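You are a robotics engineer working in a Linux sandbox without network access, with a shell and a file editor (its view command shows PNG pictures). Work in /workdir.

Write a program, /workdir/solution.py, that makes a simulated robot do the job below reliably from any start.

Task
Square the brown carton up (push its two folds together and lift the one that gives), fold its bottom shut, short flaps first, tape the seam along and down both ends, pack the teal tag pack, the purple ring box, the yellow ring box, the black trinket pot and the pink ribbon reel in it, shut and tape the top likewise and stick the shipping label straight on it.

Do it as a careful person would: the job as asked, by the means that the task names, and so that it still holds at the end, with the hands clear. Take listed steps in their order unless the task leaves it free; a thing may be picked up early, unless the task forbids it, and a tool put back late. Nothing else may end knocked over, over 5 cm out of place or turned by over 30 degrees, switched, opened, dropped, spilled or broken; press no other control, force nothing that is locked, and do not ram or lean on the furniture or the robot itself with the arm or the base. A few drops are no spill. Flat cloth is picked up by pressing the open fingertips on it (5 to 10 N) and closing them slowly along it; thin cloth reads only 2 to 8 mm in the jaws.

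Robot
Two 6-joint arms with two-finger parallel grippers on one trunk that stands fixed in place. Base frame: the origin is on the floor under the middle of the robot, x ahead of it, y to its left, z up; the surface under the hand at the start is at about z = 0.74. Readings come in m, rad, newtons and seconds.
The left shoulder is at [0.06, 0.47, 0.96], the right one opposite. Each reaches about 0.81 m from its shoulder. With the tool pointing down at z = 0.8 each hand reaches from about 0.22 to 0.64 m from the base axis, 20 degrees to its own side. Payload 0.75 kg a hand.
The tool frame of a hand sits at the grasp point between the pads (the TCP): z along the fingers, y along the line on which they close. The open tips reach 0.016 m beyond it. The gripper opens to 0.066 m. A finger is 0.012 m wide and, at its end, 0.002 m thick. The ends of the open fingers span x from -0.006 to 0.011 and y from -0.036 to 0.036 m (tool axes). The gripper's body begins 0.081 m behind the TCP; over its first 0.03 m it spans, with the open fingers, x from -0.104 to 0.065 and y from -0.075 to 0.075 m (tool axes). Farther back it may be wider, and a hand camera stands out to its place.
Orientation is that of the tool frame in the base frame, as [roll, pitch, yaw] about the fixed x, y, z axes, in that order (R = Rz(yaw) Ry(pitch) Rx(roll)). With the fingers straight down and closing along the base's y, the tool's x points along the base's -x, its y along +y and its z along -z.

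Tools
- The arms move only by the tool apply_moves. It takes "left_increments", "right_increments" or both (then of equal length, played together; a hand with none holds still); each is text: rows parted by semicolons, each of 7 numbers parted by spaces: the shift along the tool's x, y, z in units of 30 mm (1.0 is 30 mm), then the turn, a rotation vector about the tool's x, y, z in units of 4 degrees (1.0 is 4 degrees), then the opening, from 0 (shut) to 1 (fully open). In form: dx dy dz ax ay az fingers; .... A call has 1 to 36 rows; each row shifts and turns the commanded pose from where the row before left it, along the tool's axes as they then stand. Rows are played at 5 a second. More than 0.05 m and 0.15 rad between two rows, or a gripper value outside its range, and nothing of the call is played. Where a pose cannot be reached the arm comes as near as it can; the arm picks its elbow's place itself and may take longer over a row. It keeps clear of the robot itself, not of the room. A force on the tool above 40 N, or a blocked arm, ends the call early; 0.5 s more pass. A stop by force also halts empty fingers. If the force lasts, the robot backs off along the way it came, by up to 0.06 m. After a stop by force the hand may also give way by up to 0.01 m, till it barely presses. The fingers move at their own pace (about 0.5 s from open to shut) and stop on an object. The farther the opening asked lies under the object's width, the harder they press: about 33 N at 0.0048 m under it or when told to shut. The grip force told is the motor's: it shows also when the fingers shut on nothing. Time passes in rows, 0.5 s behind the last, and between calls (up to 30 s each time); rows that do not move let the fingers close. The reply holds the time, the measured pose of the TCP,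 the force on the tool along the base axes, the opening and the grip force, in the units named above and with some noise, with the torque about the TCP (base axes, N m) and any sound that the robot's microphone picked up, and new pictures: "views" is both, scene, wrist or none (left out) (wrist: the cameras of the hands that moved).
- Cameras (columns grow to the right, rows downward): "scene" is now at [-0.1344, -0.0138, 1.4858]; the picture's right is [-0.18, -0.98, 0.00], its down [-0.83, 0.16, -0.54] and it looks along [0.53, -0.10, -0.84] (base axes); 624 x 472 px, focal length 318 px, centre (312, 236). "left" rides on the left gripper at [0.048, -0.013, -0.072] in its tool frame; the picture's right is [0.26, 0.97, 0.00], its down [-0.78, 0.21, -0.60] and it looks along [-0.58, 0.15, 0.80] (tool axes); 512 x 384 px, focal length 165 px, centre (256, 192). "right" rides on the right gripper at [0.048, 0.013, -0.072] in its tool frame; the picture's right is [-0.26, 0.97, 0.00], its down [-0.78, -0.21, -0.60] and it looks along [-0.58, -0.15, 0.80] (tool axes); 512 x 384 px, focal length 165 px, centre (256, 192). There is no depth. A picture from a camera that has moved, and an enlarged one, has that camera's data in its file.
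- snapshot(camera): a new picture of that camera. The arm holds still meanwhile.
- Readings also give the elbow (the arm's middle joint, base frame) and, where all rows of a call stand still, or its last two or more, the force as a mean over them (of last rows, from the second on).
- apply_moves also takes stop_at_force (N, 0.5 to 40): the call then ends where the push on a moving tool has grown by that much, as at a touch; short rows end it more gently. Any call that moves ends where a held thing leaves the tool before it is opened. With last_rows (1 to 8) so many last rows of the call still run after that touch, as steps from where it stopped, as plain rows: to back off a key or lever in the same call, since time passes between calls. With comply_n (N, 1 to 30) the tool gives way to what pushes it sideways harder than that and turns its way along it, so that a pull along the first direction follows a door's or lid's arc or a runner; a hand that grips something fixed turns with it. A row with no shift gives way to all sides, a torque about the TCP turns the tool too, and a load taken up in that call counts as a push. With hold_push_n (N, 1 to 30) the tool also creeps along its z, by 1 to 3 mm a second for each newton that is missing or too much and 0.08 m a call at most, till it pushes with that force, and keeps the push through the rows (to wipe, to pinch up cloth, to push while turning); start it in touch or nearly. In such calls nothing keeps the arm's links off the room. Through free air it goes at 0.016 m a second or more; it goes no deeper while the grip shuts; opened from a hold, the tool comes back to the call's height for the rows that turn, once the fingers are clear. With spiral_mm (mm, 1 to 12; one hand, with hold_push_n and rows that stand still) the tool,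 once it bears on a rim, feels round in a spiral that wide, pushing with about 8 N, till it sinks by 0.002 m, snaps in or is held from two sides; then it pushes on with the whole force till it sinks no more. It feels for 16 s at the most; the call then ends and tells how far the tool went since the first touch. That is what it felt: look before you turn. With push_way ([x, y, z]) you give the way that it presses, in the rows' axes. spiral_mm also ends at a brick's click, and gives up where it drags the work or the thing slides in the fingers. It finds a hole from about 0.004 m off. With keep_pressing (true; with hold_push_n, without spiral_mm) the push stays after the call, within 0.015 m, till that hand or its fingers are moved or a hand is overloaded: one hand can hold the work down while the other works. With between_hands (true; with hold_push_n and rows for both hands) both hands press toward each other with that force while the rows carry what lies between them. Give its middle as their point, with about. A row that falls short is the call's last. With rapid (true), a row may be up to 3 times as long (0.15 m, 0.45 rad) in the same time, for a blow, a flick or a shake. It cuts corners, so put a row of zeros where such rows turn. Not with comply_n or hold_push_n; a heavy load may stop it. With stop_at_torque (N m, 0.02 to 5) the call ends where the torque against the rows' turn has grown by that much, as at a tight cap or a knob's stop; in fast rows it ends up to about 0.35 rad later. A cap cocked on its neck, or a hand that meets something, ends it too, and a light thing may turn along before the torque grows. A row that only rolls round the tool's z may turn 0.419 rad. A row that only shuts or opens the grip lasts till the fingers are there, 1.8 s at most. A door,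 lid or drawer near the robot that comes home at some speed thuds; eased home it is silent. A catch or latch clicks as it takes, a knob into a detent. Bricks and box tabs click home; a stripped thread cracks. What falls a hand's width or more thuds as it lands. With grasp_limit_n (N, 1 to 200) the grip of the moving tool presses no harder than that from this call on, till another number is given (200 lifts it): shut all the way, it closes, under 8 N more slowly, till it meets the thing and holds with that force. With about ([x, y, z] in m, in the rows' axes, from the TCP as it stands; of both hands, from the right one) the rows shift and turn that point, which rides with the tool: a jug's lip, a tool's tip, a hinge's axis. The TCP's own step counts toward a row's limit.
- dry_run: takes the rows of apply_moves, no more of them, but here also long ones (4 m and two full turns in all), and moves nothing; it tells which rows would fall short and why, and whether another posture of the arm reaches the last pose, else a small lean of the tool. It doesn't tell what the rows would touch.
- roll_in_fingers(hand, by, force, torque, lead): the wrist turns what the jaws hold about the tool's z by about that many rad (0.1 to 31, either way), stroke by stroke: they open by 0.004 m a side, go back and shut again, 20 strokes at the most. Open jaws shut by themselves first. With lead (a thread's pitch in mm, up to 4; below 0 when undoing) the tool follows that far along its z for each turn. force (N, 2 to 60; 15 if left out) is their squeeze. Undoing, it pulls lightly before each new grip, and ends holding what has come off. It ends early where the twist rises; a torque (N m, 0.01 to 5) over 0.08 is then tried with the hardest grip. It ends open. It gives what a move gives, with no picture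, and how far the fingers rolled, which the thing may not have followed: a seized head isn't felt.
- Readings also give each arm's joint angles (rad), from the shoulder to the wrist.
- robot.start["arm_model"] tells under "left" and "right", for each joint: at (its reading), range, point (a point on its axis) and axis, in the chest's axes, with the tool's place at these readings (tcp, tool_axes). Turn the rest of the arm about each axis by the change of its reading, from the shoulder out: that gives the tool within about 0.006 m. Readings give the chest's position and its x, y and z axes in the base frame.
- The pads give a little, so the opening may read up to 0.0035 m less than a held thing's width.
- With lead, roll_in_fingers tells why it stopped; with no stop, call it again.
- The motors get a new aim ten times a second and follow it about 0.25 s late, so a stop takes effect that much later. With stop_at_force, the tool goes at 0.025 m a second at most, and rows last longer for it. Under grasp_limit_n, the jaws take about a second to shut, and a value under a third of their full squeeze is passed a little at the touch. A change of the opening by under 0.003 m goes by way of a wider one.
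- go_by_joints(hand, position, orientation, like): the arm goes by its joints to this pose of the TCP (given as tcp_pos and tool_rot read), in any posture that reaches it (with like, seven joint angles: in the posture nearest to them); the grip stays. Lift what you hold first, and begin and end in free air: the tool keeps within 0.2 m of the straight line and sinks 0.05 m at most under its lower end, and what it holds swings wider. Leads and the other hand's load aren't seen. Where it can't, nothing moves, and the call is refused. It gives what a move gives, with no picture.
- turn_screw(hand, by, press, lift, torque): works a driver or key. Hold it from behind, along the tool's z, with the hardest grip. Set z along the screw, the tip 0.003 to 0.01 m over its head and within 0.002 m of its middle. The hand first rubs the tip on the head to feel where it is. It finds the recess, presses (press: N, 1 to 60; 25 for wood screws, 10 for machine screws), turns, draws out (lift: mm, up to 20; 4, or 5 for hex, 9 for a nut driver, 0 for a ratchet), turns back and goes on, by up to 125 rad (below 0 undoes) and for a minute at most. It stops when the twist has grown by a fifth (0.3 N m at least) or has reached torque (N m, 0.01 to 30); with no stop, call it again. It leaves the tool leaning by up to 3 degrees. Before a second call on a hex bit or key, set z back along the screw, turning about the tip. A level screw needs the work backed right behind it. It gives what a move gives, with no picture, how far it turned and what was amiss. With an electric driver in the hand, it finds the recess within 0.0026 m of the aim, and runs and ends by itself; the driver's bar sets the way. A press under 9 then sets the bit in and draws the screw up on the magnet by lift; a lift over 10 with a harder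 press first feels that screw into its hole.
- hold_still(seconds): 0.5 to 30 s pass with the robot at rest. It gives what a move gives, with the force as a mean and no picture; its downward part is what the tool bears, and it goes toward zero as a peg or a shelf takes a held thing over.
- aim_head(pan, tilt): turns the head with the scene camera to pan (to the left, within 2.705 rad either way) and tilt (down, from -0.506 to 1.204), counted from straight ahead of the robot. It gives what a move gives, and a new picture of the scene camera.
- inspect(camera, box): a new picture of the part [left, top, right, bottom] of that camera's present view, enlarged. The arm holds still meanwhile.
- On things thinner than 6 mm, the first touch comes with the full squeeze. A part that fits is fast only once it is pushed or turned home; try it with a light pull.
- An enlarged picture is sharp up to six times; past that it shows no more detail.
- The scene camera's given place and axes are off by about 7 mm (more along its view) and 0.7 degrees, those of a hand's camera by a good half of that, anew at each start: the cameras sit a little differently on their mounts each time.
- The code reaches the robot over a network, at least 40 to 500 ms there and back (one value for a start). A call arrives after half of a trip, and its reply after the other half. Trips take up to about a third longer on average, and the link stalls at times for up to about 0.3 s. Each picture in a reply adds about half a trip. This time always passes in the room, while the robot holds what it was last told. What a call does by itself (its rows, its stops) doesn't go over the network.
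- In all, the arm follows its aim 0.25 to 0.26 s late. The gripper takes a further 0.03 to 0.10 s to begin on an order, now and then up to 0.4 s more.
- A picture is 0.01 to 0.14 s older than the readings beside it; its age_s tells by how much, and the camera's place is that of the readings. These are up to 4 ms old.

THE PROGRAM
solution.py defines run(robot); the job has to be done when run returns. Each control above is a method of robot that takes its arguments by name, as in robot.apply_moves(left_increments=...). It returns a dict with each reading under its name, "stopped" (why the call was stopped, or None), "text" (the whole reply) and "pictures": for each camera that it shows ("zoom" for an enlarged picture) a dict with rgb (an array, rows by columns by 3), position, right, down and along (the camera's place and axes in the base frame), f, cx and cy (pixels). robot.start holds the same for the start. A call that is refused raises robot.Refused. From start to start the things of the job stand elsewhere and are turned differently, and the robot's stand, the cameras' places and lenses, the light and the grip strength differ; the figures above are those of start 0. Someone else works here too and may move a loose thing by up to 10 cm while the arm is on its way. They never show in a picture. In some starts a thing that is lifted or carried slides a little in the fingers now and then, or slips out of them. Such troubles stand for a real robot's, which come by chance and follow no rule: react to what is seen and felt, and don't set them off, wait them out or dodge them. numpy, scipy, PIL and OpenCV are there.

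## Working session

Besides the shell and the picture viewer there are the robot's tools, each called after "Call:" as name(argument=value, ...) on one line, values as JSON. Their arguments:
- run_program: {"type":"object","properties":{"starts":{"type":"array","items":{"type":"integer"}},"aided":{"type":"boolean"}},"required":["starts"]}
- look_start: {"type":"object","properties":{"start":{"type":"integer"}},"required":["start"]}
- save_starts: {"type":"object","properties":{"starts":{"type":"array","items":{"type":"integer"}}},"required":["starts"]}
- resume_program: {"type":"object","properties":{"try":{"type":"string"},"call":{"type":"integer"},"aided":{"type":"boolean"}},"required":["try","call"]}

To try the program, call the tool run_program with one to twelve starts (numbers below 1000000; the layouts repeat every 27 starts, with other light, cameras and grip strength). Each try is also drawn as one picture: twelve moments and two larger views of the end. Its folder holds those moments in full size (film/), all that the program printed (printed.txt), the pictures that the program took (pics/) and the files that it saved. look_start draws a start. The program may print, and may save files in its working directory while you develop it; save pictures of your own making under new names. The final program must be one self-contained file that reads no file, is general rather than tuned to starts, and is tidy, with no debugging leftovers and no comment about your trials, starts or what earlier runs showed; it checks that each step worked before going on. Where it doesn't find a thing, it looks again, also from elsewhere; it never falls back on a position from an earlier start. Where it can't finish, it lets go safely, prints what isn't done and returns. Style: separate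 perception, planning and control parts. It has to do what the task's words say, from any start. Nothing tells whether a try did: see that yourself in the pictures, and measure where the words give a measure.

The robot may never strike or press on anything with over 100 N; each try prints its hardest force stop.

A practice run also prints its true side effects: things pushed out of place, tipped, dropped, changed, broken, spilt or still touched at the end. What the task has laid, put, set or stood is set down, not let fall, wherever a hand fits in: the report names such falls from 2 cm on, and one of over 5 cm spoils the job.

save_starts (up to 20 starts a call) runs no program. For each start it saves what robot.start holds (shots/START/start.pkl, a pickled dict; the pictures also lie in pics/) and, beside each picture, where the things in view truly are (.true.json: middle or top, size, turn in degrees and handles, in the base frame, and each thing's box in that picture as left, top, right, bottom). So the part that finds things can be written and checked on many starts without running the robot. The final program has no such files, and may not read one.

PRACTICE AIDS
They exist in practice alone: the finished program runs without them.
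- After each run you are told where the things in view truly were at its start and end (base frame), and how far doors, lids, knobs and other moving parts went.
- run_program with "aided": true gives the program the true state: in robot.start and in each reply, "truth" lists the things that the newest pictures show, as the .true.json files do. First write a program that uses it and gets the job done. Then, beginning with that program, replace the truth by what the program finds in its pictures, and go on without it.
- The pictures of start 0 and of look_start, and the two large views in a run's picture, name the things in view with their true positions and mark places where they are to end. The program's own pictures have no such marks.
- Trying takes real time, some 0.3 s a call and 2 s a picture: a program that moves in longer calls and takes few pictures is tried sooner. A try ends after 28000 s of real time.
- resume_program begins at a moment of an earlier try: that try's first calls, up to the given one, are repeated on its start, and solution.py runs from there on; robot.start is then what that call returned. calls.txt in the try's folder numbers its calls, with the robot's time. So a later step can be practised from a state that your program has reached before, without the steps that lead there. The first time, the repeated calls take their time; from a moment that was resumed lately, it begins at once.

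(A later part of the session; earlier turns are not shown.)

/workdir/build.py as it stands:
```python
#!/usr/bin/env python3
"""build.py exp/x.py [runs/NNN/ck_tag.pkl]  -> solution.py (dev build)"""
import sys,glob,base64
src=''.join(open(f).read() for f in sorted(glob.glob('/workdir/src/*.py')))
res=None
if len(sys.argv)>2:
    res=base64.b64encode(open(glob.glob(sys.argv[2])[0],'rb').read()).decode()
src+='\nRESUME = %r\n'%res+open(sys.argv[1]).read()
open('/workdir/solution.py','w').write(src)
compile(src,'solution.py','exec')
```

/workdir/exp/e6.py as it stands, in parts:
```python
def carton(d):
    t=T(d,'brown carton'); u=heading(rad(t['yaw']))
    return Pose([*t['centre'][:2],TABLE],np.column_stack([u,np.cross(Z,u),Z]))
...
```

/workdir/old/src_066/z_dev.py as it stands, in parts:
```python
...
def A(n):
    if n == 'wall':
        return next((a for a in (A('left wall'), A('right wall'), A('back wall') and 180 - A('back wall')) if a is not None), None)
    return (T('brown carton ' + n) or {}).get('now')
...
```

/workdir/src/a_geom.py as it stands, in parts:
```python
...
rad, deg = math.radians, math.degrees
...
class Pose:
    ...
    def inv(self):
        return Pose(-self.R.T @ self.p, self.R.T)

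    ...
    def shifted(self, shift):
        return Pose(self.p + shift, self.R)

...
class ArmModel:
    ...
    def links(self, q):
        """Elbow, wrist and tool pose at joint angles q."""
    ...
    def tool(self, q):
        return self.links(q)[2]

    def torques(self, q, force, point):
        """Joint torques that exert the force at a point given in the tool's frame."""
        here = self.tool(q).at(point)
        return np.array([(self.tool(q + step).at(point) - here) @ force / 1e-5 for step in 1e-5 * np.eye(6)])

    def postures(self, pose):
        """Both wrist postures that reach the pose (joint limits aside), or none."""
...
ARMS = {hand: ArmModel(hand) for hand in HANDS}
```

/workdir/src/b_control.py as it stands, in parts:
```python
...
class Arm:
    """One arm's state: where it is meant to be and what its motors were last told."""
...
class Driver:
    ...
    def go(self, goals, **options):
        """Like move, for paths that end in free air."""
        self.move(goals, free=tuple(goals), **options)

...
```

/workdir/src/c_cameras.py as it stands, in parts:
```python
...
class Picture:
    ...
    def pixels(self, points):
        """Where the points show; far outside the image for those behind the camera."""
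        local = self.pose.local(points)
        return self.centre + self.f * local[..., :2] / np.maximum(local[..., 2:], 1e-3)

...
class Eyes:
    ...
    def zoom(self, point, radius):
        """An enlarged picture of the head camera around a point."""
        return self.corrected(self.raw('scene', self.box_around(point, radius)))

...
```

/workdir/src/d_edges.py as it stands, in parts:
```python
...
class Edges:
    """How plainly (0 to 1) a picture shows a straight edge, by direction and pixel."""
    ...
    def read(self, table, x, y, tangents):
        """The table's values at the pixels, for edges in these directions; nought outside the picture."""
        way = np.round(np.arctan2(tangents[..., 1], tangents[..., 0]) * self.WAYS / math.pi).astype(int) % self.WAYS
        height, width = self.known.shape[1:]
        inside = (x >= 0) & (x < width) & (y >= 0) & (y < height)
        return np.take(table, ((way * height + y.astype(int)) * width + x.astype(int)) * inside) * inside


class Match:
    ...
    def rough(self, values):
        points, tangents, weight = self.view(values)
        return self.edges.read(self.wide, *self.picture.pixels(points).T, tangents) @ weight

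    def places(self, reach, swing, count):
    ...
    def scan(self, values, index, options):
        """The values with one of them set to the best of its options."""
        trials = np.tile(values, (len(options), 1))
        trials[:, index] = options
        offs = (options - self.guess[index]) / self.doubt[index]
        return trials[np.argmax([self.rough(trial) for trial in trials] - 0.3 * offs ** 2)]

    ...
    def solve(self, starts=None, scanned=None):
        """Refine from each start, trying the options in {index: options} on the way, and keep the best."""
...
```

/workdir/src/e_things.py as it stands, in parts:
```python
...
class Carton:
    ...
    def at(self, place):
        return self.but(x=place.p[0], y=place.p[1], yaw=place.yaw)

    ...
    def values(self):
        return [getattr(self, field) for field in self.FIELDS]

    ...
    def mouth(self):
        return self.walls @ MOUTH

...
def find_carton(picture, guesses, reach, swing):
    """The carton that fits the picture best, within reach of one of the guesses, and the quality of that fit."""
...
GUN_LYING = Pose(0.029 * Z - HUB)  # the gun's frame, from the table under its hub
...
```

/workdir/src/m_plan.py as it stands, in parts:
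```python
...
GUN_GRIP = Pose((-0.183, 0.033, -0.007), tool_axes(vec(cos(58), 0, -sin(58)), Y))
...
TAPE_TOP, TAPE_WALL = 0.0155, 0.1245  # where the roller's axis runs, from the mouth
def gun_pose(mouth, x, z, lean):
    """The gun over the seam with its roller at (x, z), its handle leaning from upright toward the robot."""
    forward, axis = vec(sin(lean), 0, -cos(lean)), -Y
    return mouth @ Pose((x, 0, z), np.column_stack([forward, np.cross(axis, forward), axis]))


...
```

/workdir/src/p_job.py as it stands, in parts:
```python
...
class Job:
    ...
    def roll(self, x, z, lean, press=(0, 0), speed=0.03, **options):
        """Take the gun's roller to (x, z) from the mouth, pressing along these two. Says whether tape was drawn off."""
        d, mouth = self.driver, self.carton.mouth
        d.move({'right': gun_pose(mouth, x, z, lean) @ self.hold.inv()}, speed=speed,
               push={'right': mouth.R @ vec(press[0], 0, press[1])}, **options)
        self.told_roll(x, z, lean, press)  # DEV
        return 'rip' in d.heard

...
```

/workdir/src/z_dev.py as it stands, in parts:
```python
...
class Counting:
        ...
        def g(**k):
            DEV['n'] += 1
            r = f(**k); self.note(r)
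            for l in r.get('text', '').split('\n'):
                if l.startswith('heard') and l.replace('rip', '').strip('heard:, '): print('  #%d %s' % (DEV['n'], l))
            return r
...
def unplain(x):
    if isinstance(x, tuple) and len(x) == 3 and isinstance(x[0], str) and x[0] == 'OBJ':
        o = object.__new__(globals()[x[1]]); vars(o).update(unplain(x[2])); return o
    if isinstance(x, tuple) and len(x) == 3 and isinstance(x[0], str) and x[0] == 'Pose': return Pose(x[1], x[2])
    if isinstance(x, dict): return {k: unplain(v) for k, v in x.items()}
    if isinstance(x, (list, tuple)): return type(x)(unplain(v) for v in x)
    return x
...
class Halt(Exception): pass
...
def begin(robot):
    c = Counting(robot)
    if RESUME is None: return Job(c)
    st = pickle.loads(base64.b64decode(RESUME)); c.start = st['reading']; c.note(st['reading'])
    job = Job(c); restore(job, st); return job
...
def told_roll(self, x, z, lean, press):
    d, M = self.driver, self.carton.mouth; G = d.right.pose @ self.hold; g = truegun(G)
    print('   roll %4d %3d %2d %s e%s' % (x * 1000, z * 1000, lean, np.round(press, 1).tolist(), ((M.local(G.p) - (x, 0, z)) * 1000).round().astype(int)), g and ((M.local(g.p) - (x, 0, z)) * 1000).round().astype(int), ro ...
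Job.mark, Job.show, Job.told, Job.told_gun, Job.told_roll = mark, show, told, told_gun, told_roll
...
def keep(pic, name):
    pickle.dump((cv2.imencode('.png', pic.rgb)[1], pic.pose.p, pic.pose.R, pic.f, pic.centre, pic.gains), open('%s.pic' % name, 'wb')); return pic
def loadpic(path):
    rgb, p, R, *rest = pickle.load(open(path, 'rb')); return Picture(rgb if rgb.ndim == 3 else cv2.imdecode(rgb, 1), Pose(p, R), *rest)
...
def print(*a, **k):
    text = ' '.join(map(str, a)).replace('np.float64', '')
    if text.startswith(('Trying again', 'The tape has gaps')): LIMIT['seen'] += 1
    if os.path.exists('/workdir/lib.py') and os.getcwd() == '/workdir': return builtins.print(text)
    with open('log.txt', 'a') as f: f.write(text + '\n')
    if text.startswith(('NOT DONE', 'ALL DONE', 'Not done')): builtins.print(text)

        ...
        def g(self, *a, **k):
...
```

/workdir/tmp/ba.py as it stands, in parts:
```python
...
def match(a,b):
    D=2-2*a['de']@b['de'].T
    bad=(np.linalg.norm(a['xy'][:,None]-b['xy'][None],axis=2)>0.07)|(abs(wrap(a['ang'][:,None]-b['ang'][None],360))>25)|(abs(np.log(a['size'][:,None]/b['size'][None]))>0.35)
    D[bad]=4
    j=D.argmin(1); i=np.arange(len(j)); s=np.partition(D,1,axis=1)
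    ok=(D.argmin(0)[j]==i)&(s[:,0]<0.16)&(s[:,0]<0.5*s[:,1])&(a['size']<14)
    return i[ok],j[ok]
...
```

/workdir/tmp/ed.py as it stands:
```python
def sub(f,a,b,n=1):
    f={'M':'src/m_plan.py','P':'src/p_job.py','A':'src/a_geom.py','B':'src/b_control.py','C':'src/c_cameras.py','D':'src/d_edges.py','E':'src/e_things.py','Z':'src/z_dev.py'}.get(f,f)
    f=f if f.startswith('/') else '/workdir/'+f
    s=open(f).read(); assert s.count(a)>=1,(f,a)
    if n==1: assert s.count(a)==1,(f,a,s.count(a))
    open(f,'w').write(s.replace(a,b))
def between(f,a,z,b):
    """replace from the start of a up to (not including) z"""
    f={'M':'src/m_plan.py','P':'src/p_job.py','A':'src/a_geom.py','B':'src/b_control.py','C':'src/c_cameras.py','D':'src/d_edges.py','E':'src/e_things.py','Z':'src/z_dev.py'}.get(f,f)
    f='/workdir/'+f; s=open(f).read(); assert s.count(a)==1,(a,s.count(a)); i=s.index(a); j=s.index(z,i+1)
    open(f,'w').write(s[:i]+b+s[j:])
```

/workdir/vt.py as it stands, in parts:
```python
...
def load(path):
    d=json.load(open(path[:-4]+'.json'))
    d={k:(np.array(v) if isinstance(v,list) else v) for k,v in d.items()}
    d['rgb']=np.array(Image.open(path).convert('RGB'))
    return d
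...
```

View /workdir/tmp/m.png

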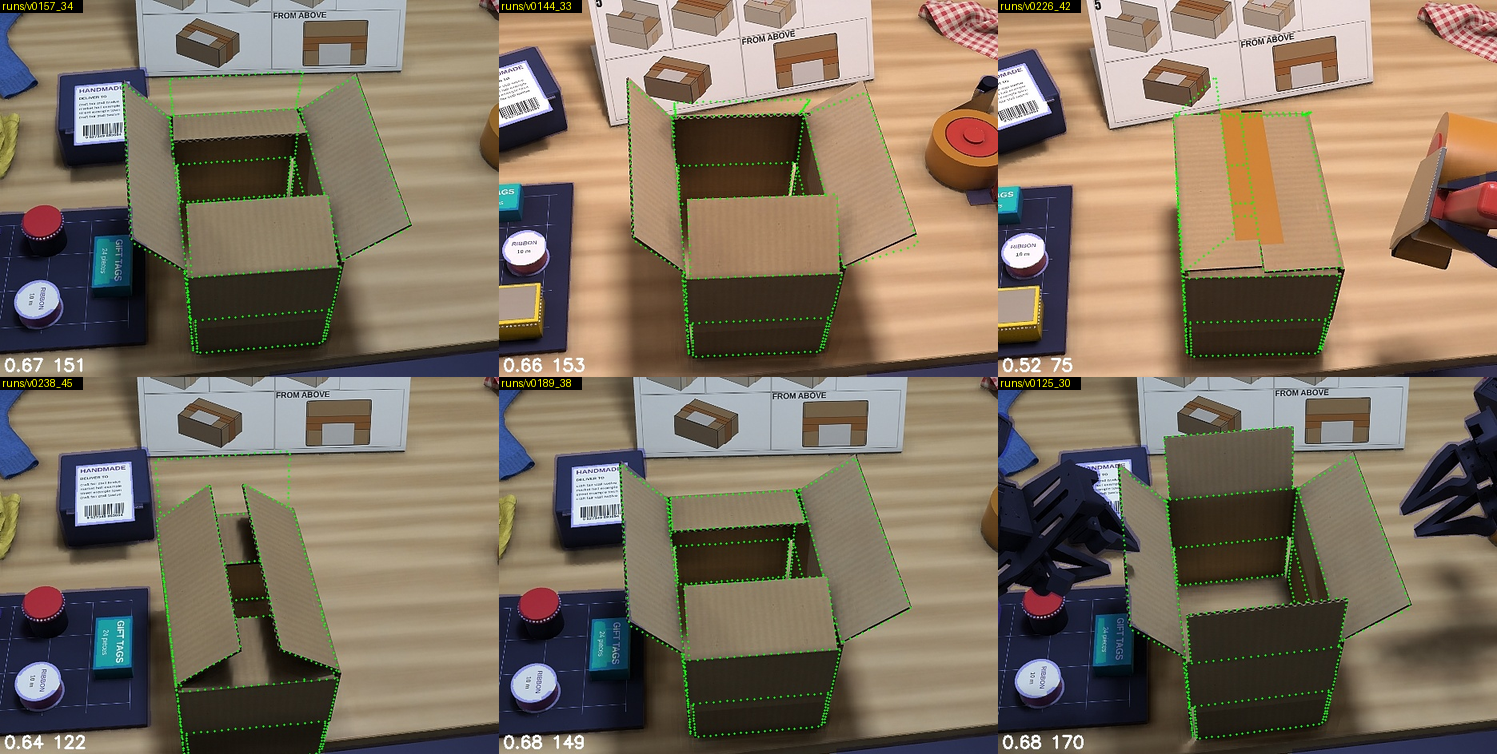

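```bash
cd /workdir && cat lib.py && cat > tmp/seeall.py <<'EOF'
import sys,re,glob; sys.path.insert(0,'/workdir')
from lib import *
import lib
from multiprocessing import Pool
DEV['pics']=False
cases=[]
for d in sorted(glob.glob('/workdir/runs/0[7-9][0-9]_start*')+glob.glob('/workdir/runs/1[0-9][0-9]_start*')):
    if int(d.split('/')[-1][:3])<int(sys.argv[1]) or not os.path.exists(d+'/log.txt'): continue
    L=open(d+'/log.txt').read().split('\n')
    for i,l in enumerate(L):
        m=re.match(r'== step (\d+) call (\d+) t \d+ $',l)
        if m and i+1<len(L) and 'SEE' in L[i+1] and 'lying' not in L[i+1]:
            n=int(m.group(2))
            if os.path.exists('%s/p%04d.pic'%(d,n+1)): cases.append((d,n,L[i+1]))
def one(c):
    d,n,l=c
    st=unplain(pickle.load(open('%s/ck_%04d.pkl'%(d,n),'rb')))
    e=st['job']['carton']
    f,q=find_carton(loadpic('%s/p%04d.pic'%(d,n+1)),[e],0.03,rad(10))
    return '%s %d exp %s got sh%.0f %s q%.2f | was %s | %s'%(d[-10:],n,np.round(e.values[4:]).astype(int),f.shear,np.round(f.values[4:]).astype(int),q,l[l.index('sh'):l.index(' q')],l.split(']')[-1])
with Pool(4) as p:
    for r in p.map(one,cases): print(r)
EOF
python3 - <<'EOF'
import sys; sys.path.insert(0,'/workdir/tmp')
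from ed import *
sub('D',"""        return self.edges.read(self.wide, *self.picture.pixels(points).T, tangents) @ weight
""","""        return (self.edges.read(self.wide, *self.picture.pixels(points).T, tangents) - Edges.CHANCE) @ weight
""")
sub('D',"- 0.3 * offs ** 2)]","- 0.6 * offs ** 2)]")
EOF
nproc; time python3 tmp/seeall.py 70
```

```text
import glob as _g
for _f in sorted(_g.glob('/workdir/src/*.py')): exec(compile(open(_f).read(),_f,'exec'))
2
070_start7 104 exp [-20   2   3   1] got sh34 [-12   2  -6 -24] q0.58 | was sh34 fl [-12   2  -6 -24] |  bbf=-3 bw=145 rw=35
070_start7 120 exp [-40   2 -58 -24] got sh92 [-36   2 -54 -28] q0.66 | was sh92 fl [-36   2 -54 -28] |  fbf=-35 bbf=-55 bw=88 rw=92 lbf=-21
070_start7 121 exp [-36   2 -54 -28] got sh92 [-36   2 -54 -28] q0.65 | was sh92 fl [-36   9 -55 -28] |  fbf=-35 bbf=-55 bw=88 rw=92 lbf=-21
070_start7 128 exp [-36  62 -55  62] got sh82 [-37  61 -55  48] q0.56 | was sh82 fl [-37  61 -55  38] |  rbf=39 lbf=38 fbf=-35 rw=79 bbf=-54 lw=79 bw=101
070_start7 135 exp [-37  62 -55  62] got sh84 [-36  49 -67  88] q0.66 | was sh84 fl [-36  49 -67  39] |  rbf=44 lbf=43 fbf=-35 rw=84 lw=84 bbf=-54 bw=96
070_start7 142 exp [-36  62 -67  62] got sh88 [-36  69 -55  79] q0.64 | was sh88 fl [-36  69 -56  43] |  rbf=68 lbf=68 rw=87 fbf=-35 lw=87 bbf=-54 bw=93
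070_start7 149 exp [-36  62 -56  62] got sh88 [-37  71 -55  82] q0.63 | was sh88 fl [-36  71 -59  43] |  rbf=71 lbf=72 fbf=-35 rw=87 lw=87 bbf=-54 bw=93
070_start7 156 exp [-36  62 -59  62] got sh89 [-37  71 -55  85] q0.63 | was sh89 fl [-37  71 -55  85] |  rbf=71 lbf=73 fbf=-35 rw=88 lw=88 bbf=-54 bw=92
072_start0 103 exp [-10   6  -4 -31] got sh48 [ -3   1  -9 -27] q0.59 | was sh48 fl [ -3   1  -9 -27] |  bbf=-8 bw=133 rw=47
072_start0 119 exp [-40   1 -58 -27] got sh88 [-37   0 -57 -27] q0.68 | was sh88 fl [-37   0 -57 -27] |  bbf=-55 fbf=-36 bw=93 rw=87 lbf=-21
072_start0 120 exp [-37   0 -57 -27] got sh88 [-37   1 -57 -27] q0.69 | was sh88 fl [-37   1 -57 -27] |  bbf=-55 fbf=-36 bw=93 rw=87 lbf=-21
072_start0 136 exp [-37  62 -57  62] got sh78 [-37  42 -65  46] q0.65 | was sh78 fl [-37  42 -65  46] |  bbf=-55 bw=102 rbf=40 rw=78
072_start0 152 exp [-37  62 -65  62] got sh83 [-38  47 -66  46] q0.67 | was sh83 fl [-38  47 -66  46] |  bbf=-55 bw=97 rbf=44 rw=83
072_start0 168 exp [-38  62 -66  62] got sh88 [-37  73 -57  70] q0.66 | was sh89 fl [-38  73 -57  -2] |  bbf=-54 bw=92 rbf=71 rw=88
072_start0 184 exp [-38  62 -57  62] got sh88 [-37  73 -57  73] q0.67 | was sh89 fl [-38  73 -57  -2] |  bbf=-54 bw=92 rbf=71 rw=88
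072_start0 200 exp [-38  62 -57  62] got sh88 [-37  73 -57  74] q0.67 | was sh89 fl [-38  73 -57  -2] |  bbf=-54 bw=93 rbf=71 rw=87
072_start0 216 exp [-38  62 -57  62] got sh88 [-37  73 -57  74] q0.67 | was sh88 fl [-38  73 -57  -1] |  bbf=-54 bw=93 rbf=71 rw=87
072_start0 232 exp [-38  62 -57  62] got sh88 [-37  73 -57  74] q0.66 | was sh89 fl [-38  73 -57  -1] |  bbf=-54 bw=92 rbf=71 rw=88
072_start0 248 exp [-38  62 -57  62] got sh88 [-37  73 -57  74] q0.66 | was sh89 fl [-37  73 -57  -1] |  bbf=-54 bw=92 rbf=71 rw=88
072_start0 264 exp [-37  62 -57  62] got sh88 [-37  73 -57  74] q0.66 | was sh89 fl [-37  73 -57  -1] |  bbf=-54 bw=93 rbf=71 rw=87
072_start2 123 exp [-40   4 -58 -27] got sh89 [-38   2 -55 -22] q0.68 | was sh89 fl [-38   2 -55 -22] |  fbf=-37 bbf=-52 bw=91 rw=89 lbf=-17
072_start2 124 exp [-38   2 -55 -22] got sh89 [-38   2 -54 -22] q0.68 | was sh89 fl [-38   2 -54 -22] |  fbf=-37 bbf=-52 bw=91 rw=89 lbf=-17
072_start2 140 exp [-38  62 -54  62] got sh83 [-38  47 -57  40] q0.71 | was sh83 fl [-38  47 -57  40] |  bbf=-52 bw=97 rbf=43
072_start2 156 exp [-38  62 -57  62] got sh88 [-39  74 -54  66] q0.69 | was sh88 fl [-39  74 -54  14] |  bbf=-52 bw=93 rbf=73
072_start2 172 exp [-39  62 -54  62] got sh88 [-39  74 -54  14] q0.68 | was sh88 fl [-39  74 -54  14] |  bbf=-52 bw=93 rbf=73
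072_start2 188 exp [-39  62 -54  62] got sh88 [-38  74 -55  74] q0.68 | was sh88 fl [-38  74 -55  74] |  bbf=-52 bw=93 rbf=73
072_start2 237 exp [90 95 90 95] got sh87 [52 89 50 89] q0.67 | was sh87 fl [ 52  89  50 -14] |  bw=92 bbf=51
072_start4 110 exp [-40   7 -58 -26] got sh87 [-37   2 -67 -17] q0.68 | was sh87 fl [-37   2 -67 -17] |  bbf=-54 fbf=-35 bw=92 rw=88 lbf=-11
072_start4 111 exp [-37   2 -67 -17] got sh87 [-37   2 -67 -17] q0.67 | was sh87 fl [-37   2 -67 -17] |  bbf=-54 fbf=-35 bw=92 rw=88 lbf=-11
072_start4 127 exp [-37  62 -67  62] got sh81 [-37  47 -68  39] q0.66 | was sh81 fl [-37  47 -68  39] |  bbf=-54 bw=99 rbf=43
072_start4 143 exp [-37  62 -68  62] got sh87 [-37  50 -67  35] q0.66 | was sh87 fl [-37  50 -67  35] |  bbf=-54 bw=93 rbf=48 rw=87
072_start4 159 exp [-37  62 -67  62] got sh87 [-37  69 -67  70] q0.67 | was sh87 fl [-37  69 -67  70] |  bbf=-54 bw=93 rbf=70
072_start4 225 exp [90 95 90 95] got sh87 [90 95 88 94] q0.58 | was sh87 fl [40 93 89 44] |  rbf=90 rw=87 bbf=90 bw=93 fbf=90 lbf=90
072_start5 136 exp [-40   8 -58 -39] got sh92 [-38   2 -56 -20] q0.65 | was sh92 fl [-38   2 -56 -20] |  fbf=-37 bbf=-53 bw=88 rw=92 lbf=-14
072_start5 137 exp [-38   2 -56 -20] got sh92 [-38   2 -55 -19] q0.67 | was sh92 fl [-38   2 -55 -19] |  fbf=-37 bbf=-53 bw=88 rw=92 lbf=-14
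072_start5 153 exp [-38  62 -55  62] got sh82 [-38  45 -59  40] q0.70 | was sh82 fl [-38  45 -58  40] |  bbf=-53 bw=98 rbf=43
072_start5 169 exp [-38  62 -58  62] got sh87 [-38  51 -61  37] q0.68 | was sh87 fl [-38  51 -61  37] |  bbf=-53 bw=93 rbf=48
072_start5 185 exp [-38  62 -61  62] got sh88 [-38  70 -56  71] q0.68 | was sh88 fl [-38  70 -56  39] |  bbf=-53 bw=93 rbf=69
072_start5 201 exp [-38  62 -56  62] got sh88 [-38  72 -55  73] q0.69 | was sh88 fl [-38  72 -56  39] |  bbf=-53 bw=92 rbf=72
072_start5 217 exp [-38  62 -56  62] got sh88 [-38  73 -55  40] q0.65 | was sh88 fl [-38  73 -56  40] |  bbf=-53 bw=93 rbf=72
072_start5 233 exp [-38  62 -56  62] got sh88 [-38  73 -55  74] q0.67 | was sh88 fl [-38  73 -56  40] |  bbf=-53 bw=93 rbf=72
072_start5 249 exp [-38  62 -56  62] got sh88 [-38  73 -56  74] q0.67 | was sh88 fl [-38  73 -56  40] |  bbf=-53 bw=93 rbf=72
072_start5 265 exp [-38  62 -56  62] got sh88 [-38  73 -55  40] q0.65 | was sh88 fl [-38  73 -55  40] |  bbf=-53 bw=93 rbf=72
072_start5 281 exp [-38  62 -55  62] got sh88 [-38  73 -56  41] q0.66 | was sh88 fl [-38  73 -56  41] |  bbf=-53 bw=92 rbf=72
072_start7 103 exp [  5   5  -6 -25] got sh42 [ -4   2  -8 -14] q0.53 | was sh42 fl [ -4   3  -8 -14] |  bbf=-6 bw=140 rw=40
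real	0m45.341s
user	1m23.488s
sys	0m2.221s
```

```bash
cd /workdir && sed -n 226,238p runs/072_start2/calls.txt | cut -c1-260; ./py <<'EOF'
st=ck('072_start2/ck_0220gun'); J=st['job']; M=J['carton'].mouth; hold=J['hold']; A=ARMS['right']
print(st['reading']['text'][:900])
q=st['arms']['right']['posture']; print(np.degrees(q).round())
for x,z,l in ((.15,.05,5),(.15,.03,2),(.14,-.05,0),(.1245,-.05,0),(.1245,-.05,-7),(.1245,0,-7),(.095,.0155,2),(.015,.0155,20),(.015,.0155,35),(.015,.0155,45),(.015,.0155,55),(-.07,.0155,45),(-.1245,-.048,57),(-.1245,-.048,35),(-.165,-.01,55)):
    q=A.solve(gun_pose(M,x,z,l)@hold.inv(),q); print(x,z,l,np.degrees(q).round(), A.links(q)[0].round(2))
grip=J['gun']@GUN_LYING@GUN_GRIP
print([np.degrees(q).round() for q in A.postures(grip)])
s2=ck('072_start2/ck_0237'); print(s2['reading']['text'][:900])
EOF
```

```text
226 463.7 s apply_moves
227 465.1 s apply_moves
228 466.6 s apply_moves
229 468.0 s apply_moves
230 476.1 s apply_moves
231 480.8 s apply_moves
232 488.3 s apply_moves
233 491.7 s apply_moves
234 493.2 s apply_moves
235 494.5 s apply_moves
236 501.8 s apply_moves
237 502.6 s apply_moves
238 502.7 s inspect
time: 451.8
left_tcp_pos: [0.2876, -0.0867, 0.9249]
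left_tool_rot: [3.103, 0.789, 2.333]
left_ft_force: [-0.6, -0.6, 22.5]
left_moment: [-0.2, 0.05, -0.02]
left_gripper_width: 0.0655
left_grasp_force: 0.0
left_joint angles: [1.307, 0.529, 0.0, 1.466, 2.386, -0.572, -2.1]
left_elbow: [0.1151, 0.2746, 1.189]
right_tcp_pos: [0.3815, -0.2854, 1.1568]
right_tool_rot: [2.777, -0.965, 1.822]
right_ft_force: [0.6, 0.1, -6.9]
right_moment: [-0.04, 0.1, 0.01]
right_gripper_width: 0.0219
right_grasp_force: 19.8
right_joint angles: [0.063, -0.223, 0.0, 1.805, 1.0, 1.358, 1.452]
right_elbow: [0.0515, -0.4684, 1.2662]
right joints allow a turn about the tool's z of: [1.571, -4.363]
chest position: [0.0001, 0.0, 0.9599]
chest axes: [[1.0, 0.0, 0.0002], [0.0, 1.0, 0.0], [-0.0002, 0.0, 1.0]]
head pan, tilt: [-0.12, 0.878]
[  4. -13. 104.  56.  78.  79.]
0.15 0.05 5 [ 26.  37.  35.  46.  79. 117.] [ 0.27 -0.37  1.16]
0.15 0.03 2 [ 25.  41.  33.  47.  80. 118.] [ 0.28 -0.37  1.15]
0.14 -0.05 0 [ 25.  37.  55.  51.  69. 105.] [ 0.27 -0.37  1.16]
0.1245 -0.05 0 [ 26.  33.  61.  52.  67. 103.] [ 0.25 -0.38  1.18]
0.1245 -0.05 -7 [ 24.  43.  46.  52.  76. 112.] [ 0.29 -0.37  1.14]
0.1245 0 -7 [ 24.  45.  31.  50.  83. 122.] [ 0.29 -0.37  1.13]
0.095 0.0155 2 [ 28.  25.  63.  49.  68. 109.] [ 0.22 -0.39  1.21]
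0.015 0.0155 20 [ 42.  -4. 103.  46.  39.  97.] [ 0.09 -0.44  1.26]
0.015 0.0155 35 [ 52. -12. 118.  42.  19.  92.] [ 0.06 -0.47  1.27]
0.015 0.0155 45 [ 60. -15. 126.  32.   4.  96.] [ 0.05 -0.49  1.27]
0.015 0.0155 55 [ 68. -15. 134.  44. -12.  80.] [ 0.05 -0.49  1.27]
-0.07 0.0155 45 [ 78. -21. 131. 109. -16.  27.] [ 0.05 -0.52  1.26]
-0.1245 -0.048 57 [103.  -7. 143.  69. -46.  75.] [ 0.05 -0.45  1.26]
-0.1245 -0.048 35 [ 81. -18. 136.  98. -12.  49.] [ 0.05 -0.51  1.26]
-0.165 -0.01 55 [111. -12. 137.  86. -48.  60.] [ 0.06 -0.47  1.27]
[array([  -9.,   23.,  137.,  173.,   12., -175.]), array([ -9.,  23., 137.,  -7., -12.,   5.])]
time: 502.6
left_tcp_pos: [0.2193, 0.5166, 1.0301]
left_tool_rot: [3.124, 0.086, -3.14]
left_ft_force: [1.2, 0.1, 1.2]
left_mean force: [0.81, -0.38, 0.2]
left_moment: [-0.01, -0.01, -0.02]
left_gripper_width: 0.066
left_grasp_force: 0.0
left_joint angles: [-0.295, -0.714, 0.0, 2.272, 0.009, 1.496, -0.295]
left_elbow: [-0.0848, 0.4263, 1.2267]
right_tcp_pos: [0.2246, -0.5111, 1.0326]
right_tool_rot: [3.128, 0.093, 3.056]
right_ft_force: [-0.2, -0.8, -2.5]
right_mean force: [-0.24, -0.36, -2.3]
right_moment: [0.0, -0.06, 0.07]
right_gripper_width: 0.0498
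right_grasp_force: 0.1
right_joint angles: [-0.283, -0.702, 0.0, 2.26, 0.031, 1.496, -0.201]
right_elbow: [-0.0832, -0.4284, 1.2265]
left joints allow a turn about the tool's z of: [2.618, -3.316]
right joints allow a turn about the tool's z of: [3.142, -2.793]
chest position: [0.0002, 0.0, 0.9599]
chest axes: [[1.0, 0.0, 0.0], [0.0, 1.0,
```

```bash
cd /workdir && ./py <<'EOF'
import glob
for f in sorted(glob.glob('/workdir/runs/*/ck_*.pkl')):
    try: st=pickle.load(open(f,'rb'))
    except Exception as e: continue
    r=st.get('reading') if isinstance(st,dict) else None
    if r and (r['right_grasp_force']>3 or r['left_grasp_force']>3): print(f[14:], r['left_grasp_force'], r['left_gripper_width'], r['right_grasp_force'], r['right_gripper_width'])
EOF
grep -h -o "grasp_force.\{0,12\}" runs/0[0-1]*/printed.txt | sort | uniq -c | sort -rn | head -5
```

```text
006_start0/ck_up.pkl 0.0 0.0657 33.2 0.0217
008_start0/ck_up.pkl 25.5 0.0 33.4 0.0214
009_start0/ck_up.pkl 0.1 0.0657 33.0 0.0219
017_start7/ck_arc.pkl 25.4 0.0001 0.0 0.0
017_start7/ck_in.pkl 25.4 0.0001 0.0 0.0
020_start7/ck_arc.pkl 25.6 0.0 25.1 0.0001
020_start7/ck_in.pkl 26.2 0.0 25.7 0.0001
023_start7/ck_arc.pkl 26.0 0.0 0.0 0.066
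023_start7/ck_in.pkl 25.7 0.0 0.1 0.066
024_start7/ck_arc.pkl 25.5 0.0 0.1 0.0661
024_start7/ck_in.pkl 25.3 0.0 0.0 0.0661
027_start7/ck_arc.pkl 25.7 0.0 0.2 0.0661
027_start7/ck_in.pkl 25.3 0.0 0.1 0.0661
028_start7/ck_arc.pkl 25.3 0.0 0.1 0.0398
028_start7/ck_in.pkl 25.6 0.0 0.0 0.0398
032_start7/ck_drag.pkl 25.8 0.0 25.8 0.0003
033_start7/ck_inC.pkl 25.7 0.0 0.1 0.0661
033_start7/ck_up.pkl 26.0 0.0 0.0 0.0661
038_start7/ck_pinch.pkl 25.8 0.0 32.9 0.0035
038_start7/ck_stand.pkl 25.4 0.0 33.3 0.0024
039_start7/ck_pinch.pkl 0.0 0.0661 23.3 0.0
039_start7/ck_stand.pkl 0.1 0.0661 24.1 0.0
040_start7/ck_pinch.pkl 0.0 0.0661 32.0 0.0026
040_start7/ck_stand.pkl 0.0 0.0661 31.6 0.0026
041_start7/ck_back.pkl 33.3 0.0028 31.9 0.0027
041_start7/ck_flat.pkl 33.0 0.004 33.4 0.0048
041_start7/ck_two.pkl 7.2 0.007 32.2 0.0027
042_start7/ck_ready.pkl 23.4 0.0001 23.0 0.0001
043_start7/ck_long.pkl 23.1 0.0 23.4 0.0001
043_start7/ck_out.pkl 23.5 0.0 23.1 0.0001
045_start7/ck_first.pkl 22.9 0.0 22.6 0.0001
045_start7/ck_held.pkl 23.4 0.0 22.5 0.0001
045_start7/ck_over.pkl 23.6 0.0 23.3 0.0001
047_start7/ck_first.pkl 0.1 0.0661 23.2 0.0
047_start7/ck_held.pkl 0.6 0.066 22.8 0.0
047_start7/ck_over.pkl 0.1 0.0659 23.1 0.0
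047_start7/ck_short.pkl 23.3 0.0 23.5 0.0
053_start7/ck_gun.pkl 0.1 0.0658 33.4 0.0215
054_start7/ck_beside.pkl 0.0 0.0658 33.2 0.022
054_start7/ck_ontop.pkl 0.1 0.0659 33.4 0.026
055_start7/ck_Loff.pkl 0.1 0.0657 32.7 0.0219
055_start7/ck_ontop.pkl 0.1 0.0656 32.8 0.0219
057_start7/ck_edge.pkl 0.1 0.066 33.2 0.0219
057_start7/ck_low.pkl 0.2 0.066 33.2 0.0258
058_start7/ck_low.pkl 0.0 0.066 32.6 0.023
060_start7/ck_low.pkl 0.0 0.0661 32.9 0.0229
060_start7/ck_taped.pkl 0.0 0.0661 32.9 0.0227
067_start0/ck_0045.pkl 25.7 0.0 25.7 0.0002
067_start1/ck_0047.pkl 18.6 0.0002 17.8 0.0
067_start1/ck_0055.pkl 18.8 0.0002 17.1 0.0
067_start1/ck_0063.pkl 19.1 0.0002 17.1 0.0
067_start10/ck_0047.pkl 23.1 0.0002 21.9 0.0
067_start7/ck_0047.pkl 25.4 0.0001 25.4 0.0
069_start0/ck_0045.pkl 25.1 0.0001 25.6 0.0002
069_start0/ck_0106.pkl 26.3 0.0001 25.7 0.0
069_start0/ck_0133.pkl 25.6 0.0 26.1 0.0
069_start0/ck_0160.pkl 25.6 0.0 25.5 0.0002
069_start0/ck_0187.pkl 25.5 0.0 25.7 0.0003
069_start1/ck_0047.pkl 19.3 0.0 17.5 0.0
069_start1/ck_0055.pkl 18.7 0.0 17.9 0.0
069_start1/ck_0063.pkl 18.6 0.0 18.1 0.0
069_start1/ck_0143.pkl 19.8 0.0 17.9 0.0001
069_start1/ck_0189.pkl 18.9 0.0 19.0 0.0001
069_start10/ck_0047.pkl 23.1 0.0 21.8 0.0
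069_start10/ck_0131.pkl 22.8 0.0 22.1 0.0
069_start10/ck_0158.pkl 23.0 0.0 22.4 0.0002
069_start10/ck_0185.pkl 22.3 0.0001 22.0 0.0001
069_start10/ck_0212end.pkl 22.9 0.0 21.6 0.0
069_start7/ck_0047.pkl 25.5 0.0 25.2 0.0
069_start7/ck_0190.pkl 26.1 0.0001 25.9 0.0001
069_start7/ck_0236end.pkl 25.9 0.0 25.9 0.0002
070_start0/ck_0048.pkl 25.7 0.0 25.6 0.0
070_start0/ck_0076.pkl 25.9 0.0001 0.1 0.0659
070_start0/ck_0085.pkl 25.2 0.0001 0.0 0.044
070_start1/ck_0050.pkl 19.1 0.0002 17.4 0.0003
070_start1/ck_0061.pkl 18.6 0.0002 17.6 0.0003
070_start1/ck_0087.pkl 18.3 0.0 0.1 0.0657
070_start1/ck_0096.pkl 18.6 0.0 0.1 0.0434
070_start10/ck_0050.pkl 23.2 0.0001 21.8 0.0
070_start10/ck_0078.pkl 22.5 0.0001 0.0 0.0658
070_start10/ck_0087.pkl 22.8 0.0001 0.1 0.0441
070_start7/ck_0050.pkl 25.4 0.0002 25.8 0.0
070_start7/ck_0076.pkl 26.3 0.0003 0.0 0.0663
070_start7/ck_0085.pkl 25.4 0.0003 0.0 0.0439
070_start7/ck_0128.pkl 22.8 0.0 22.7 0.0
070_start7/ck_0135.pkl 22.7 0.0 22.6 0.0
070_start7/ck_0142.pkl 22.5 0.0 22.6 0.0
070_start7/ck_0149.pkl 23.2 0.0 22.6 0.0
070_start7/ck_0156.pkl 22.3 0.0 22.6 0.0
072_start0/ck_0048.pkl 25.6 0.0001 25.8 0.0
072_start0/ck_0076.pkl 25.3 0.0 0.1 0.066
072_start0/ck_0085.pkl 26.0 0.0 0.0 0.0438
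072_start0/ck_0136.pkl 23.7 0.0001 23.4 0.0
072_start0/ck_0152.pkl 23.1 0.0001 23.3 0.0
072_start0/ck_0168.pkl 22.6 0.0001 23.1 0.0
072_start0/ck_0184.pkl 22.8 0.0001 23.6 0.0
072_start0/ck_0200.pkl 22.7 0.0001 23.1 0.0
072_start0/ck_0216.pkl 22.8 0.0001 23.6 0.0
072_start0/ck_0232.pkl 23.5 0.0001 23.3 0.0
072_start0/ck_0248.pkl 23.3 0.0001 22.7 0.0
072_start0/ck_0264.pkl 22.7 0.0001 23.0 0.0
072_start0/ck_0280end.pkl 23.0 0.0001 22.7 0.0
072_start2/ck_0050.pkl 0.2 0.0661 16.1 0.0
072_start2/ck_0061.pkl 14.4 0.0 15.3 0.0
072_start2/ck_0089.pkl 15.5 0.0 0.1 0.0654
072_start2/ck_0098.pkl 16.0 0.0 0.1 0.0438
072_start2/ck_0140.pkl 16.3 0.0002 15.8 0.0001
072_start2/ck_0156.pkl 15.8 0.0002 15.8 0.0001
072_start2/ck_0172.pkl 16.2 0.0002 16.2 0.0001
072_start2/ck_0188.pkl 15.8 0.0002 15.7 0.0001
072_start2/ck_0220gun.pkl 0.0 0.0655 19.8 0.0219
072_start2/ck_0261gun.pkl 0.1 0.0657 19.9 0.0221
072_start3/ck_0050.pkl 0.0 0.0658 26.0 0.0
072_start3/ck_0061.pkl 25.6 0.0 26.0 0.0
072_start3/ck_0072.pkl 26.2 0.0 25.9 0.0
072_start3/ck_0109.pkl 25.5 0.0 25.7 0.0
072_start3/ck_0122.pkl 25.1 0.0 0.0 0.0662
072_start3/ck_0131.pkl 25.8 0.0 0.0 0.0441
072_start4/ck_0050.pkl 25.5 0.0003 25.0 0.0002
072_start4/ck_0076.pkl 26.2 0.0 0.0 0.0659
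072_start4/ck_0085.pkl 25.8 0.0 0.1 0.0437
072_start4/ck_0127.pkl 25.7 0.0001 23.4 0.0
072_start4/ck_0143.pkl 25.8 0.0001 23.3 0.0
072_start4/ck_0159.pkl 25.5 0.0001 23.5 0.0
072_start4/ck_0191gun.pkl 0.0 0.066 32.9 0.0215
072_start4/ck_0225.pkl 0.0 0.0661 32.8 0.0218
072_start5/ck_0050.pkl 25.5 0.0 23.0 0.0
072_start5/ck_0076.pkl 25.2 0.0 0.2 0.066
072_start5/ck_0087.pkl 25.9 0.0 25.5 0.0
072_start5/ck_0100.pkl 25.3 0.0 0.1 0.0658
072_start5/ck_0109.pkl 26.1 0.0 0.1 0.0438
072_start5/ck_0153.pkl 23.5 0.0001 23.0 0.0003
072_start5/ck_0169.pkl 23.2 0.0001 22.4 0.0003
072_start5/ck_0185.pkl 23.8 0.0001 22.6 0.0003
072_start5/ck_0201.pkl 23.1 0.0001 22.7 0.0003
072_start5/ck_0217.pkl 23.6 0.0001 23.0 0.0003
072_start5/ck_0233.pkl 23.8 0.0001 22.9 0.0003
072_start5/ck_0249.pkl 23.4 0.0001 23.4 0.0003
072_start5/ck_0265.pkl 23.6 0.0001 22.6 0.0003
072_start5/ck_0281.pkl 23.4 0.0001 22.2 0.0003
072_start5/ck_0297end.pkl 23.8 0.0001 22.9 0.0003
072_start7/ck_0050.pkl 25.5 0.0001 25.5 0.0001
072_start7/ck_0076.pkl 25.5 0.0 0.1 0.0657
072_start7/ck_0085.pkl 26.7 0.0 0.1 0.0438
      3 grasp_force: 0.1
      3 grasp_force: 0.0
      1 grasp_force: 33.2
      1 grasp_force: 0.2
      1 grasp_force', 'right_jo
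```

```bash
cd /workdir
python3 - <<'EOF'
import sys; sys.path.insert(0,'/workdir/tmp')
from ed import *
sub('Z',"round(d.right.width * 1000, 1), d.heard[7:])","round(d.right.width * 1000, 1), d.heard[7:], 'F', d.right.force.round(1), g and 'lean %.0f' % deg(math.atan2(*(M.R.T @ g.R[:, 0])[[0, 2]] * (1, -1))))")
EOF
cat > exp/x.py <<'EOF'
def run(robot):
    job = begin(robot); d = job.driver; mouth = job.carton.mouth; top, wall = TAPE_TOP, TAPE_WALL
    d.go({'right': [(gun_pose(mouth, 0.15, 0.05, 5) @ job.hold.inv()).shifted(-0.1 * Y), gun_pose(mouth, 0.15, 0.03, 2) @ job.hold.inv()]})
    d.go({'right': gun_pose(mouth, 0.14, -0.05, -6) @ job.hold.inv()}, speed=0.06)
    job.roll(0.135, -0.055, -8)
    job.roll(0.135, -0.03, -8)
    job.roll(0.135, -0.055, -8)
    for lean, f in ((-9, 3), (-9, 4.5), (-9, 6), (-11, 8)):
        job.roll(wall, -0.055, lean)
        job.roll(wall, -0.055, lean, (-f, 0))
        job.roll(wall, -0.04, lean, (-f, 0))
        job.roll(wall, -0.025, lean + 1, (-f, 0))
        keep(job.eyes.zoom(mouth.at(0.1, 0, 0.05), 0.15), 'far%d' % f)
        job.roll(wall + 0.005, -0.03, lean + 1)
    for spot in ((wall + 0.003, 0, -3), (wall + 0.001, top + 0.01, 2), (0.095, top + 0.01, 2)):
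        job.roll(*spot)
    x = 0.1
    for f in (2, 3, 4, 5, 6):
        job.roll(x, top, 2, (0, -f))
        x -= 0.015
        job.roll(x, top, 2, (0, -f))
    print('ALL DONE')
EOF
./build.py exp/x.py runs/072_start2/ck_0220gun.pkl; ./py <<'EOF'
st=ck('072_start2/ck_0220gun'); J=st['job']; M=J['carton'].mouth; hold=J['hold']; A=ARMS['right']
for x,z,l,F in ((.1245,-.05,0,-X),(.135,-.055,-8,-X),(.1245,-.055,-11,-X),(.1245,-.025,-10,-X),(.095,.0155,2,-Z),(-.07,.0155,45,-Z),(-.1245,-.03,57,X)):
    q=A.solve(gun_pose(M,x,z,l)@hold.inv())
    if q is None: print(x,z,l,None); continue
    s=A.torques(q,F*0.1,hold.p)/Arm.STIFFNESS
    print(x,z,l,np.degrees(q).round(),'mm/N',((A.tool(q+s).at(hold.p)-A.tool(q).at(hold.p))*1e4).round(2))
EOF
```

```text
0.1245 -0.05 0 [ 26.  33.  61.  52.  67. 103.] mm/N [-4.29  2.26 -0.15]
0.135 -0.055 -8 [ 24.  48.  37.  52.  79. 115.] mm/N [-4.08  2.21  0.14]
0.1245 -0.055 -11 [ 23.  50.  35.  52.  81. 118.] mm/N [-4.    2.11  0.23]
0.1245 -0.025 -10 [ 24.  50.  29.  51.  84. 122.] mm/N [-3.97  2.15  0.29]
0.095 0.0155 2 [ 28.  25.  63.  49.  68. 109.] mm/N [-0.03 -1.08 -2.09]
-0.07 0.0155 45 [  78.  -21.  131.  -71.   16. -153.] mm/N [-0.95 -0.73 -2.25]
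-0.1245 -0.03 57 [ 103.  -10.  141. -107.   44. -111.] mm/N [ 2.8  -1.16  0.91]
```

Call:
resume_program(try="072_start2", call=220, aided=true)

```text
start 2: the program ran to its end; ended at 503 s after 42 calls; force stops 0; side effects: carton back bottom is still touched; carton front bottom is still touched; tape gun is still touched; picture: runs/073_start2/film.png
truly, at the start (base frame, m): teal tag pack middle [0.377, 0.068, 0.76], turned 177.0 degrees; brown carton inside top [0.423, -0.145, 0.818], turned -116.0 degrees; purple ring box middle [0.435, 0.236, 0.768], turned 177.0 degrees; yellow ring box middle [0.335, 0.241, 0.768], turned 177.0 degrees; black trinket pot middle [0.431, 0.149, 0.771], turned 177.0 degrees; pink ribbon reel middle [0.331, 0.154, 0.761], turned 177.0 degrees; shipping label middle [0.59, 0.075, 0.815], turned -90.0 degrees; brown carton front bottom flap middle [0.383, -0.126, 0.742], turned to 0.0 degrees (shut 90.0, open 0.0); brown carton back bottom flap middle [0.317, -0.261, 0.751], turned to 0.0 degrees (shut 90.0, open 0.0); brown carton left bottom flap middle [0.402, -0.096, 0.748], turned to 0.0 degrees (shut 90.0, open 0.0); brown carton back wall middle [0.393, -0.297, 0.751], turned to 178.0 degrees (shut 90.0, open 0.0); brown carton left wall middle [0.474, -0.131, 0.748], turned to 2.0 degrees (shut 90.0, open 0.0); brown carton front top flap middle [0.534, -0.199, 0.742], turned to 0.0 degrees (shut 90.0, open 0.0); brown carton left top flap middle [0.545, -0.166, 0.748], turned to 0.0 degrees (shut 90.0, open 0.0); brown carton back top flap middle [0.468, -0.334, 0.751], turned to 0.0 degrees (shut 90.0, open 0.0); black work board middle [0.381, 0.154, 0.744], turned 177.0 degrees
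truly, at the end (base frame, m): brown carton middle [0.368, -0.01, 0.859], turned 179.0 degrees; teal tag pack middle [0.377, 0.072, 0.76], turned 177.0 degrees; brown carton inside top [0.367, -0.087, 0.9], turned 179.0 degrees; purple ring box middle [0.435, 0.24, 0.768], turned 177.0 degrees; yellow ring box middle [0.336, 0.245, 0.768], turned 177.0 degrees; black trinket pot middle [0.431, 0.153, 0.771], turned 177.0 degrees; pink ribbon reel middle [0.331, 0.158, 0.761], turned 177.0 degrees; shipping label middle [0.59, 0.075, 0.815], turned -90.0 degrees; brown carton right bottom flap middle [0.291, -0.086, 0.902], turned to 90.0 degrees (shut 90.0, open 0.0); red tape gun middle [0.441, -0.087, 1.066], turned 38.0 degrees; brown carton right wall middle [0.253, -0.085, 0.86], turned to 88.4 degrees (shut 90.0, open 0.0); brown carton back bottom flap middle [0.362, -0.125, 0.906], turned to 90.3 degrees (shut 90.0, open 0.0); brown carton front bottom flap middle [0.368, -0.048, 0.905], turned to 90.3 degrees (shut 90.0, open 0.0); brown carton back wall middle [0.362, -0.164, 0.861], turned to 91.6 degrees (shut 90.0, open 0.0); brown carton right top flap middle [0.253, -0.086, 0.78], turned to -0.1 degrees (shut 90.0, open 0.0); brown carton left bottom flap middle [0.439, -0.087, 0.902], turned to 90.0 degrees (shut 90.0, open 0.0)
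truly, parts that move: brown carton front bottom flap turns from 90 (shut) to 0 (open) degrees: 0 at the start, -69.1 to 90.3 on the way, 90.3 at the end; brown carton back bottom flap turns from 90 (shut) to 0 (open) degrees: 0 at the start, -94.6 to 90.3 on the way, 90.3 at the end; brown carton left bottom flap turns from 90 (shut) to 0 (open) degrees: 0 at the start, -42.3 to 124.3 on the way, 90 at the end; brown carton back wall turns from 90 (shut) to 0 (open) degrees: 178 at the start, 45 to 178 on the way, 91.6 at the end; brown carton left wall turns from 90 (shut) to 0 (open) degrees: 2 at the start, 2 to 135 on the way, 88.4 at the end; brown carton front top flap turns from 90 (shut) to 0 (open) degrees: 0 at the start, 0 to 16.7 on the way, 13.3 at the end; brown carton left top flap turns from 90 (shut) to 0 (open) degrees: 0 at the start, -1 to 0 on the way, -0.8 at the end; brown carton back top flap turns from 90 (shut) to 0 (open) degrees: 0 at the start, -3 to 3.7 on the way, 0.1 at the end
ALL DONE
```

```bash
cd /workdir && cat runs/073_start2/log.txt; ./py <<'EOF'
ims=[loadpic('/workdir/runs/073_start2/far%d.pic'%f).rgb for f in (3,8)]
cv2.imwrite('/workdir/tmp/m.png',cv2.resize(np.hstack(ims),None,fx=1.3,fy=1.3)[...,::-1])
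EOF
```

```text
   roll  135 -55 -8 [0, 0] e[-2  0 -2] [-3  4 -1] 21.9  F [-10.1  -3.3  -6.4] lean -9
   roll  135 -30 -8 [0, 0] e[ 1 -1 -2] [-2  2 -1] 21.9  F [-10.7  -4.2  -6.2] lean -9
   roll  135 -55 -8 [0, 0] e[ 0 -2 -9] [-1  2 -9] 21.9  F [12.4  5.7 -2.4] lean -9
   roll  124 -55 -9 [0, 0] e[ 2 -3 -9] [ 0 -1 -9] 21.9  F [11.9  4.3 -3.6] lean -10
   roll  124 -55 -9 [-3, 0] e[  1  -3 -10] [ 0  1 -9] 21.9  F [13.9  3.7 -3.2] lean -10
   roll  124 -40 -9 [-3, 0] e[-2 -3 -2] [ 1 -1 -3] 22.0  F [-7.2 -4.6 -6.9] lean -9
   roll  124 -25 -8 [-3, 0] e[-2 -3 -3] [-1  2 -4] 22.0  F [ 0.8 -0.3 -7. ] lean -9
   roll  129 -30 -8 [0, 0] e[-3 -3 -2] [-2  2 -3] 22.0  F [-9.9 -4.3 -7.2] lean -9
   roll  124 -55 -9 [0, 0] e[  1  -2 -10] [  2   3 -11] 22.0  F [12.1  5.6 -3.5] lean -9
   roll  124 -55 -9 [-4.5, 0.0] e[-1 -4 -8] [ 1  2 -9] 22.0  F [ 5.7  1.4 -4.6] lean -9
   roll  124 -40 -9 [-4.5, 0.0] e[-3 -3 -5] [ 0  2 -6] 22.1  F [-3.6 -4.1 -6. ] lean -9
   roll  124 -25 -8 [-4.5, 0.0] e[-5 -2 -5] [ 0  2 -8] 22.3  F [ 1.1 -1.2 -7. ] lean -8
   roll  129 -30 -8 [0, 0] e[ 1 -4 -2] [ 3  5 -4] 22.0  F [-2.5 -1.5 -5. ] lean -8
   roll  124 -55 -9 [0, 0] e[  1  -4 -10] [  2   4 -12] 22.0  F [12.4  5.3 -2.5] lean -9
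   roll  124 -55 -9 [-6, 0] e[-2 -3 -8] [  0   6 -11] 22.0  F [13.5  3.1 -3.6] lean -9
   roll  124 -40 -9 [-6, 0] e[-8 -3 -2] [ 1  5 -6] 22.7  F [-7.3 -4.5 -7.3] lean -8
   roll  124 -25 -8 [-6, 0] e[-12   2  -8] [  1   6 -14] 23.1  F [ 3.1 -0.3 -6.5] lean -6
   roll  129 -30 -8 [0, 0] e[-1 -4  1] [ 2 10 -3] 22.2  F [-9.8 -4.8 -6.6] lean -7
   roll  124 -55 -11 [0, 0] e[-1 -5 -6] [  2   7 -10] 22.2  F [-8.8 -3.3 -5.9] lean -10
   roll  124 -55 -11 [-8, 0] e[-14  -1  -9] [  0  10 -18] 23.3  F [ 3.1 -1.1 -5.2] lean -9
   roll  124 -40 -11 [-8, 0] e[-16   2   0] [  1  13 -10] 23.3  F [-7.6 -4.3 -7.3] lean -8
   roll  124 -25 -10 [-8, 0] e[-18   7  -6] [  1  17 -16] 23.5  F [10.6  2.8 -5. ] lean -7
   roll  129 -30 -10 [0, 0] e[ 3 -1 -1] [ 8 16 -7] 22.2  F [-8.  -3.  -6.1] lean -8
   roll  127   0 -3 [0, 0] e[ 2 -2 -8] [  9  13 -15] 22.2  F [10.8  4.8 -2.7] lean -1
   roll  125  25  2 [0, 0] e[ 0 -3 -8] [  7  15 -13] 22.2  F [10.   4.3 -1.3] lean 4
   roll   95  25  2 [0, 0] e[ 0 -1 -5] [  7  17 -10] 22.2  F [ 8.   4.2 -1.1] lean 4
   roll  100  15  2 [0, -2] e[0 2 4] [ 6 21  0] 22.1 rip F [-3.1 -1.5  3.5] lean 4
   roll   85  15  2 [0, -2] e[4 0 5] [ 9 19  0] 22.1  F [6.7 3.4 3.9] lean 4
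   roll   85  15  2 [0, -3] e[4 0 5] [ 9 19  0] 22.1  F [6.6 3.  3.8] lean 4
   roll   70  15  2 [0, -3] e[ 5 -1  5] [11 18 -1] 22.1 rip F [3.4 1.6 3.3] lean 5
   roll   70  15  2 [0, -4] e[ 3 -1  4] [ 9 18  0] 22.1  F [5.1 2.7 2.7] lean 4
   roll   55  15  2 [0, -4] e[5 0 5] [11 15 -1] 22.1 rip F [5.3 2.8 4.3] lean 5
   roll   55  15  2 [0, -5] e[5 0 5] [10 17  0] 22.1  F [6.  1.6 5.6] lean 5
   roll   40  15  2 [0, -5] e[5 0 5] [11 15  0] 22.1 rip F [5.5 2.2 4.3] lean 5
   roll   40  15  2 [0, -6] e[5 0 5] [12 16  0] 22.1  F [5.8 2.2 6.9] lean 5
   roll   25  15  2 [0, -6] e[ 8 -1  5] [13 13  0] 22.1  F [6.3 2.8 6.2] lean 5
ALL DONE
```

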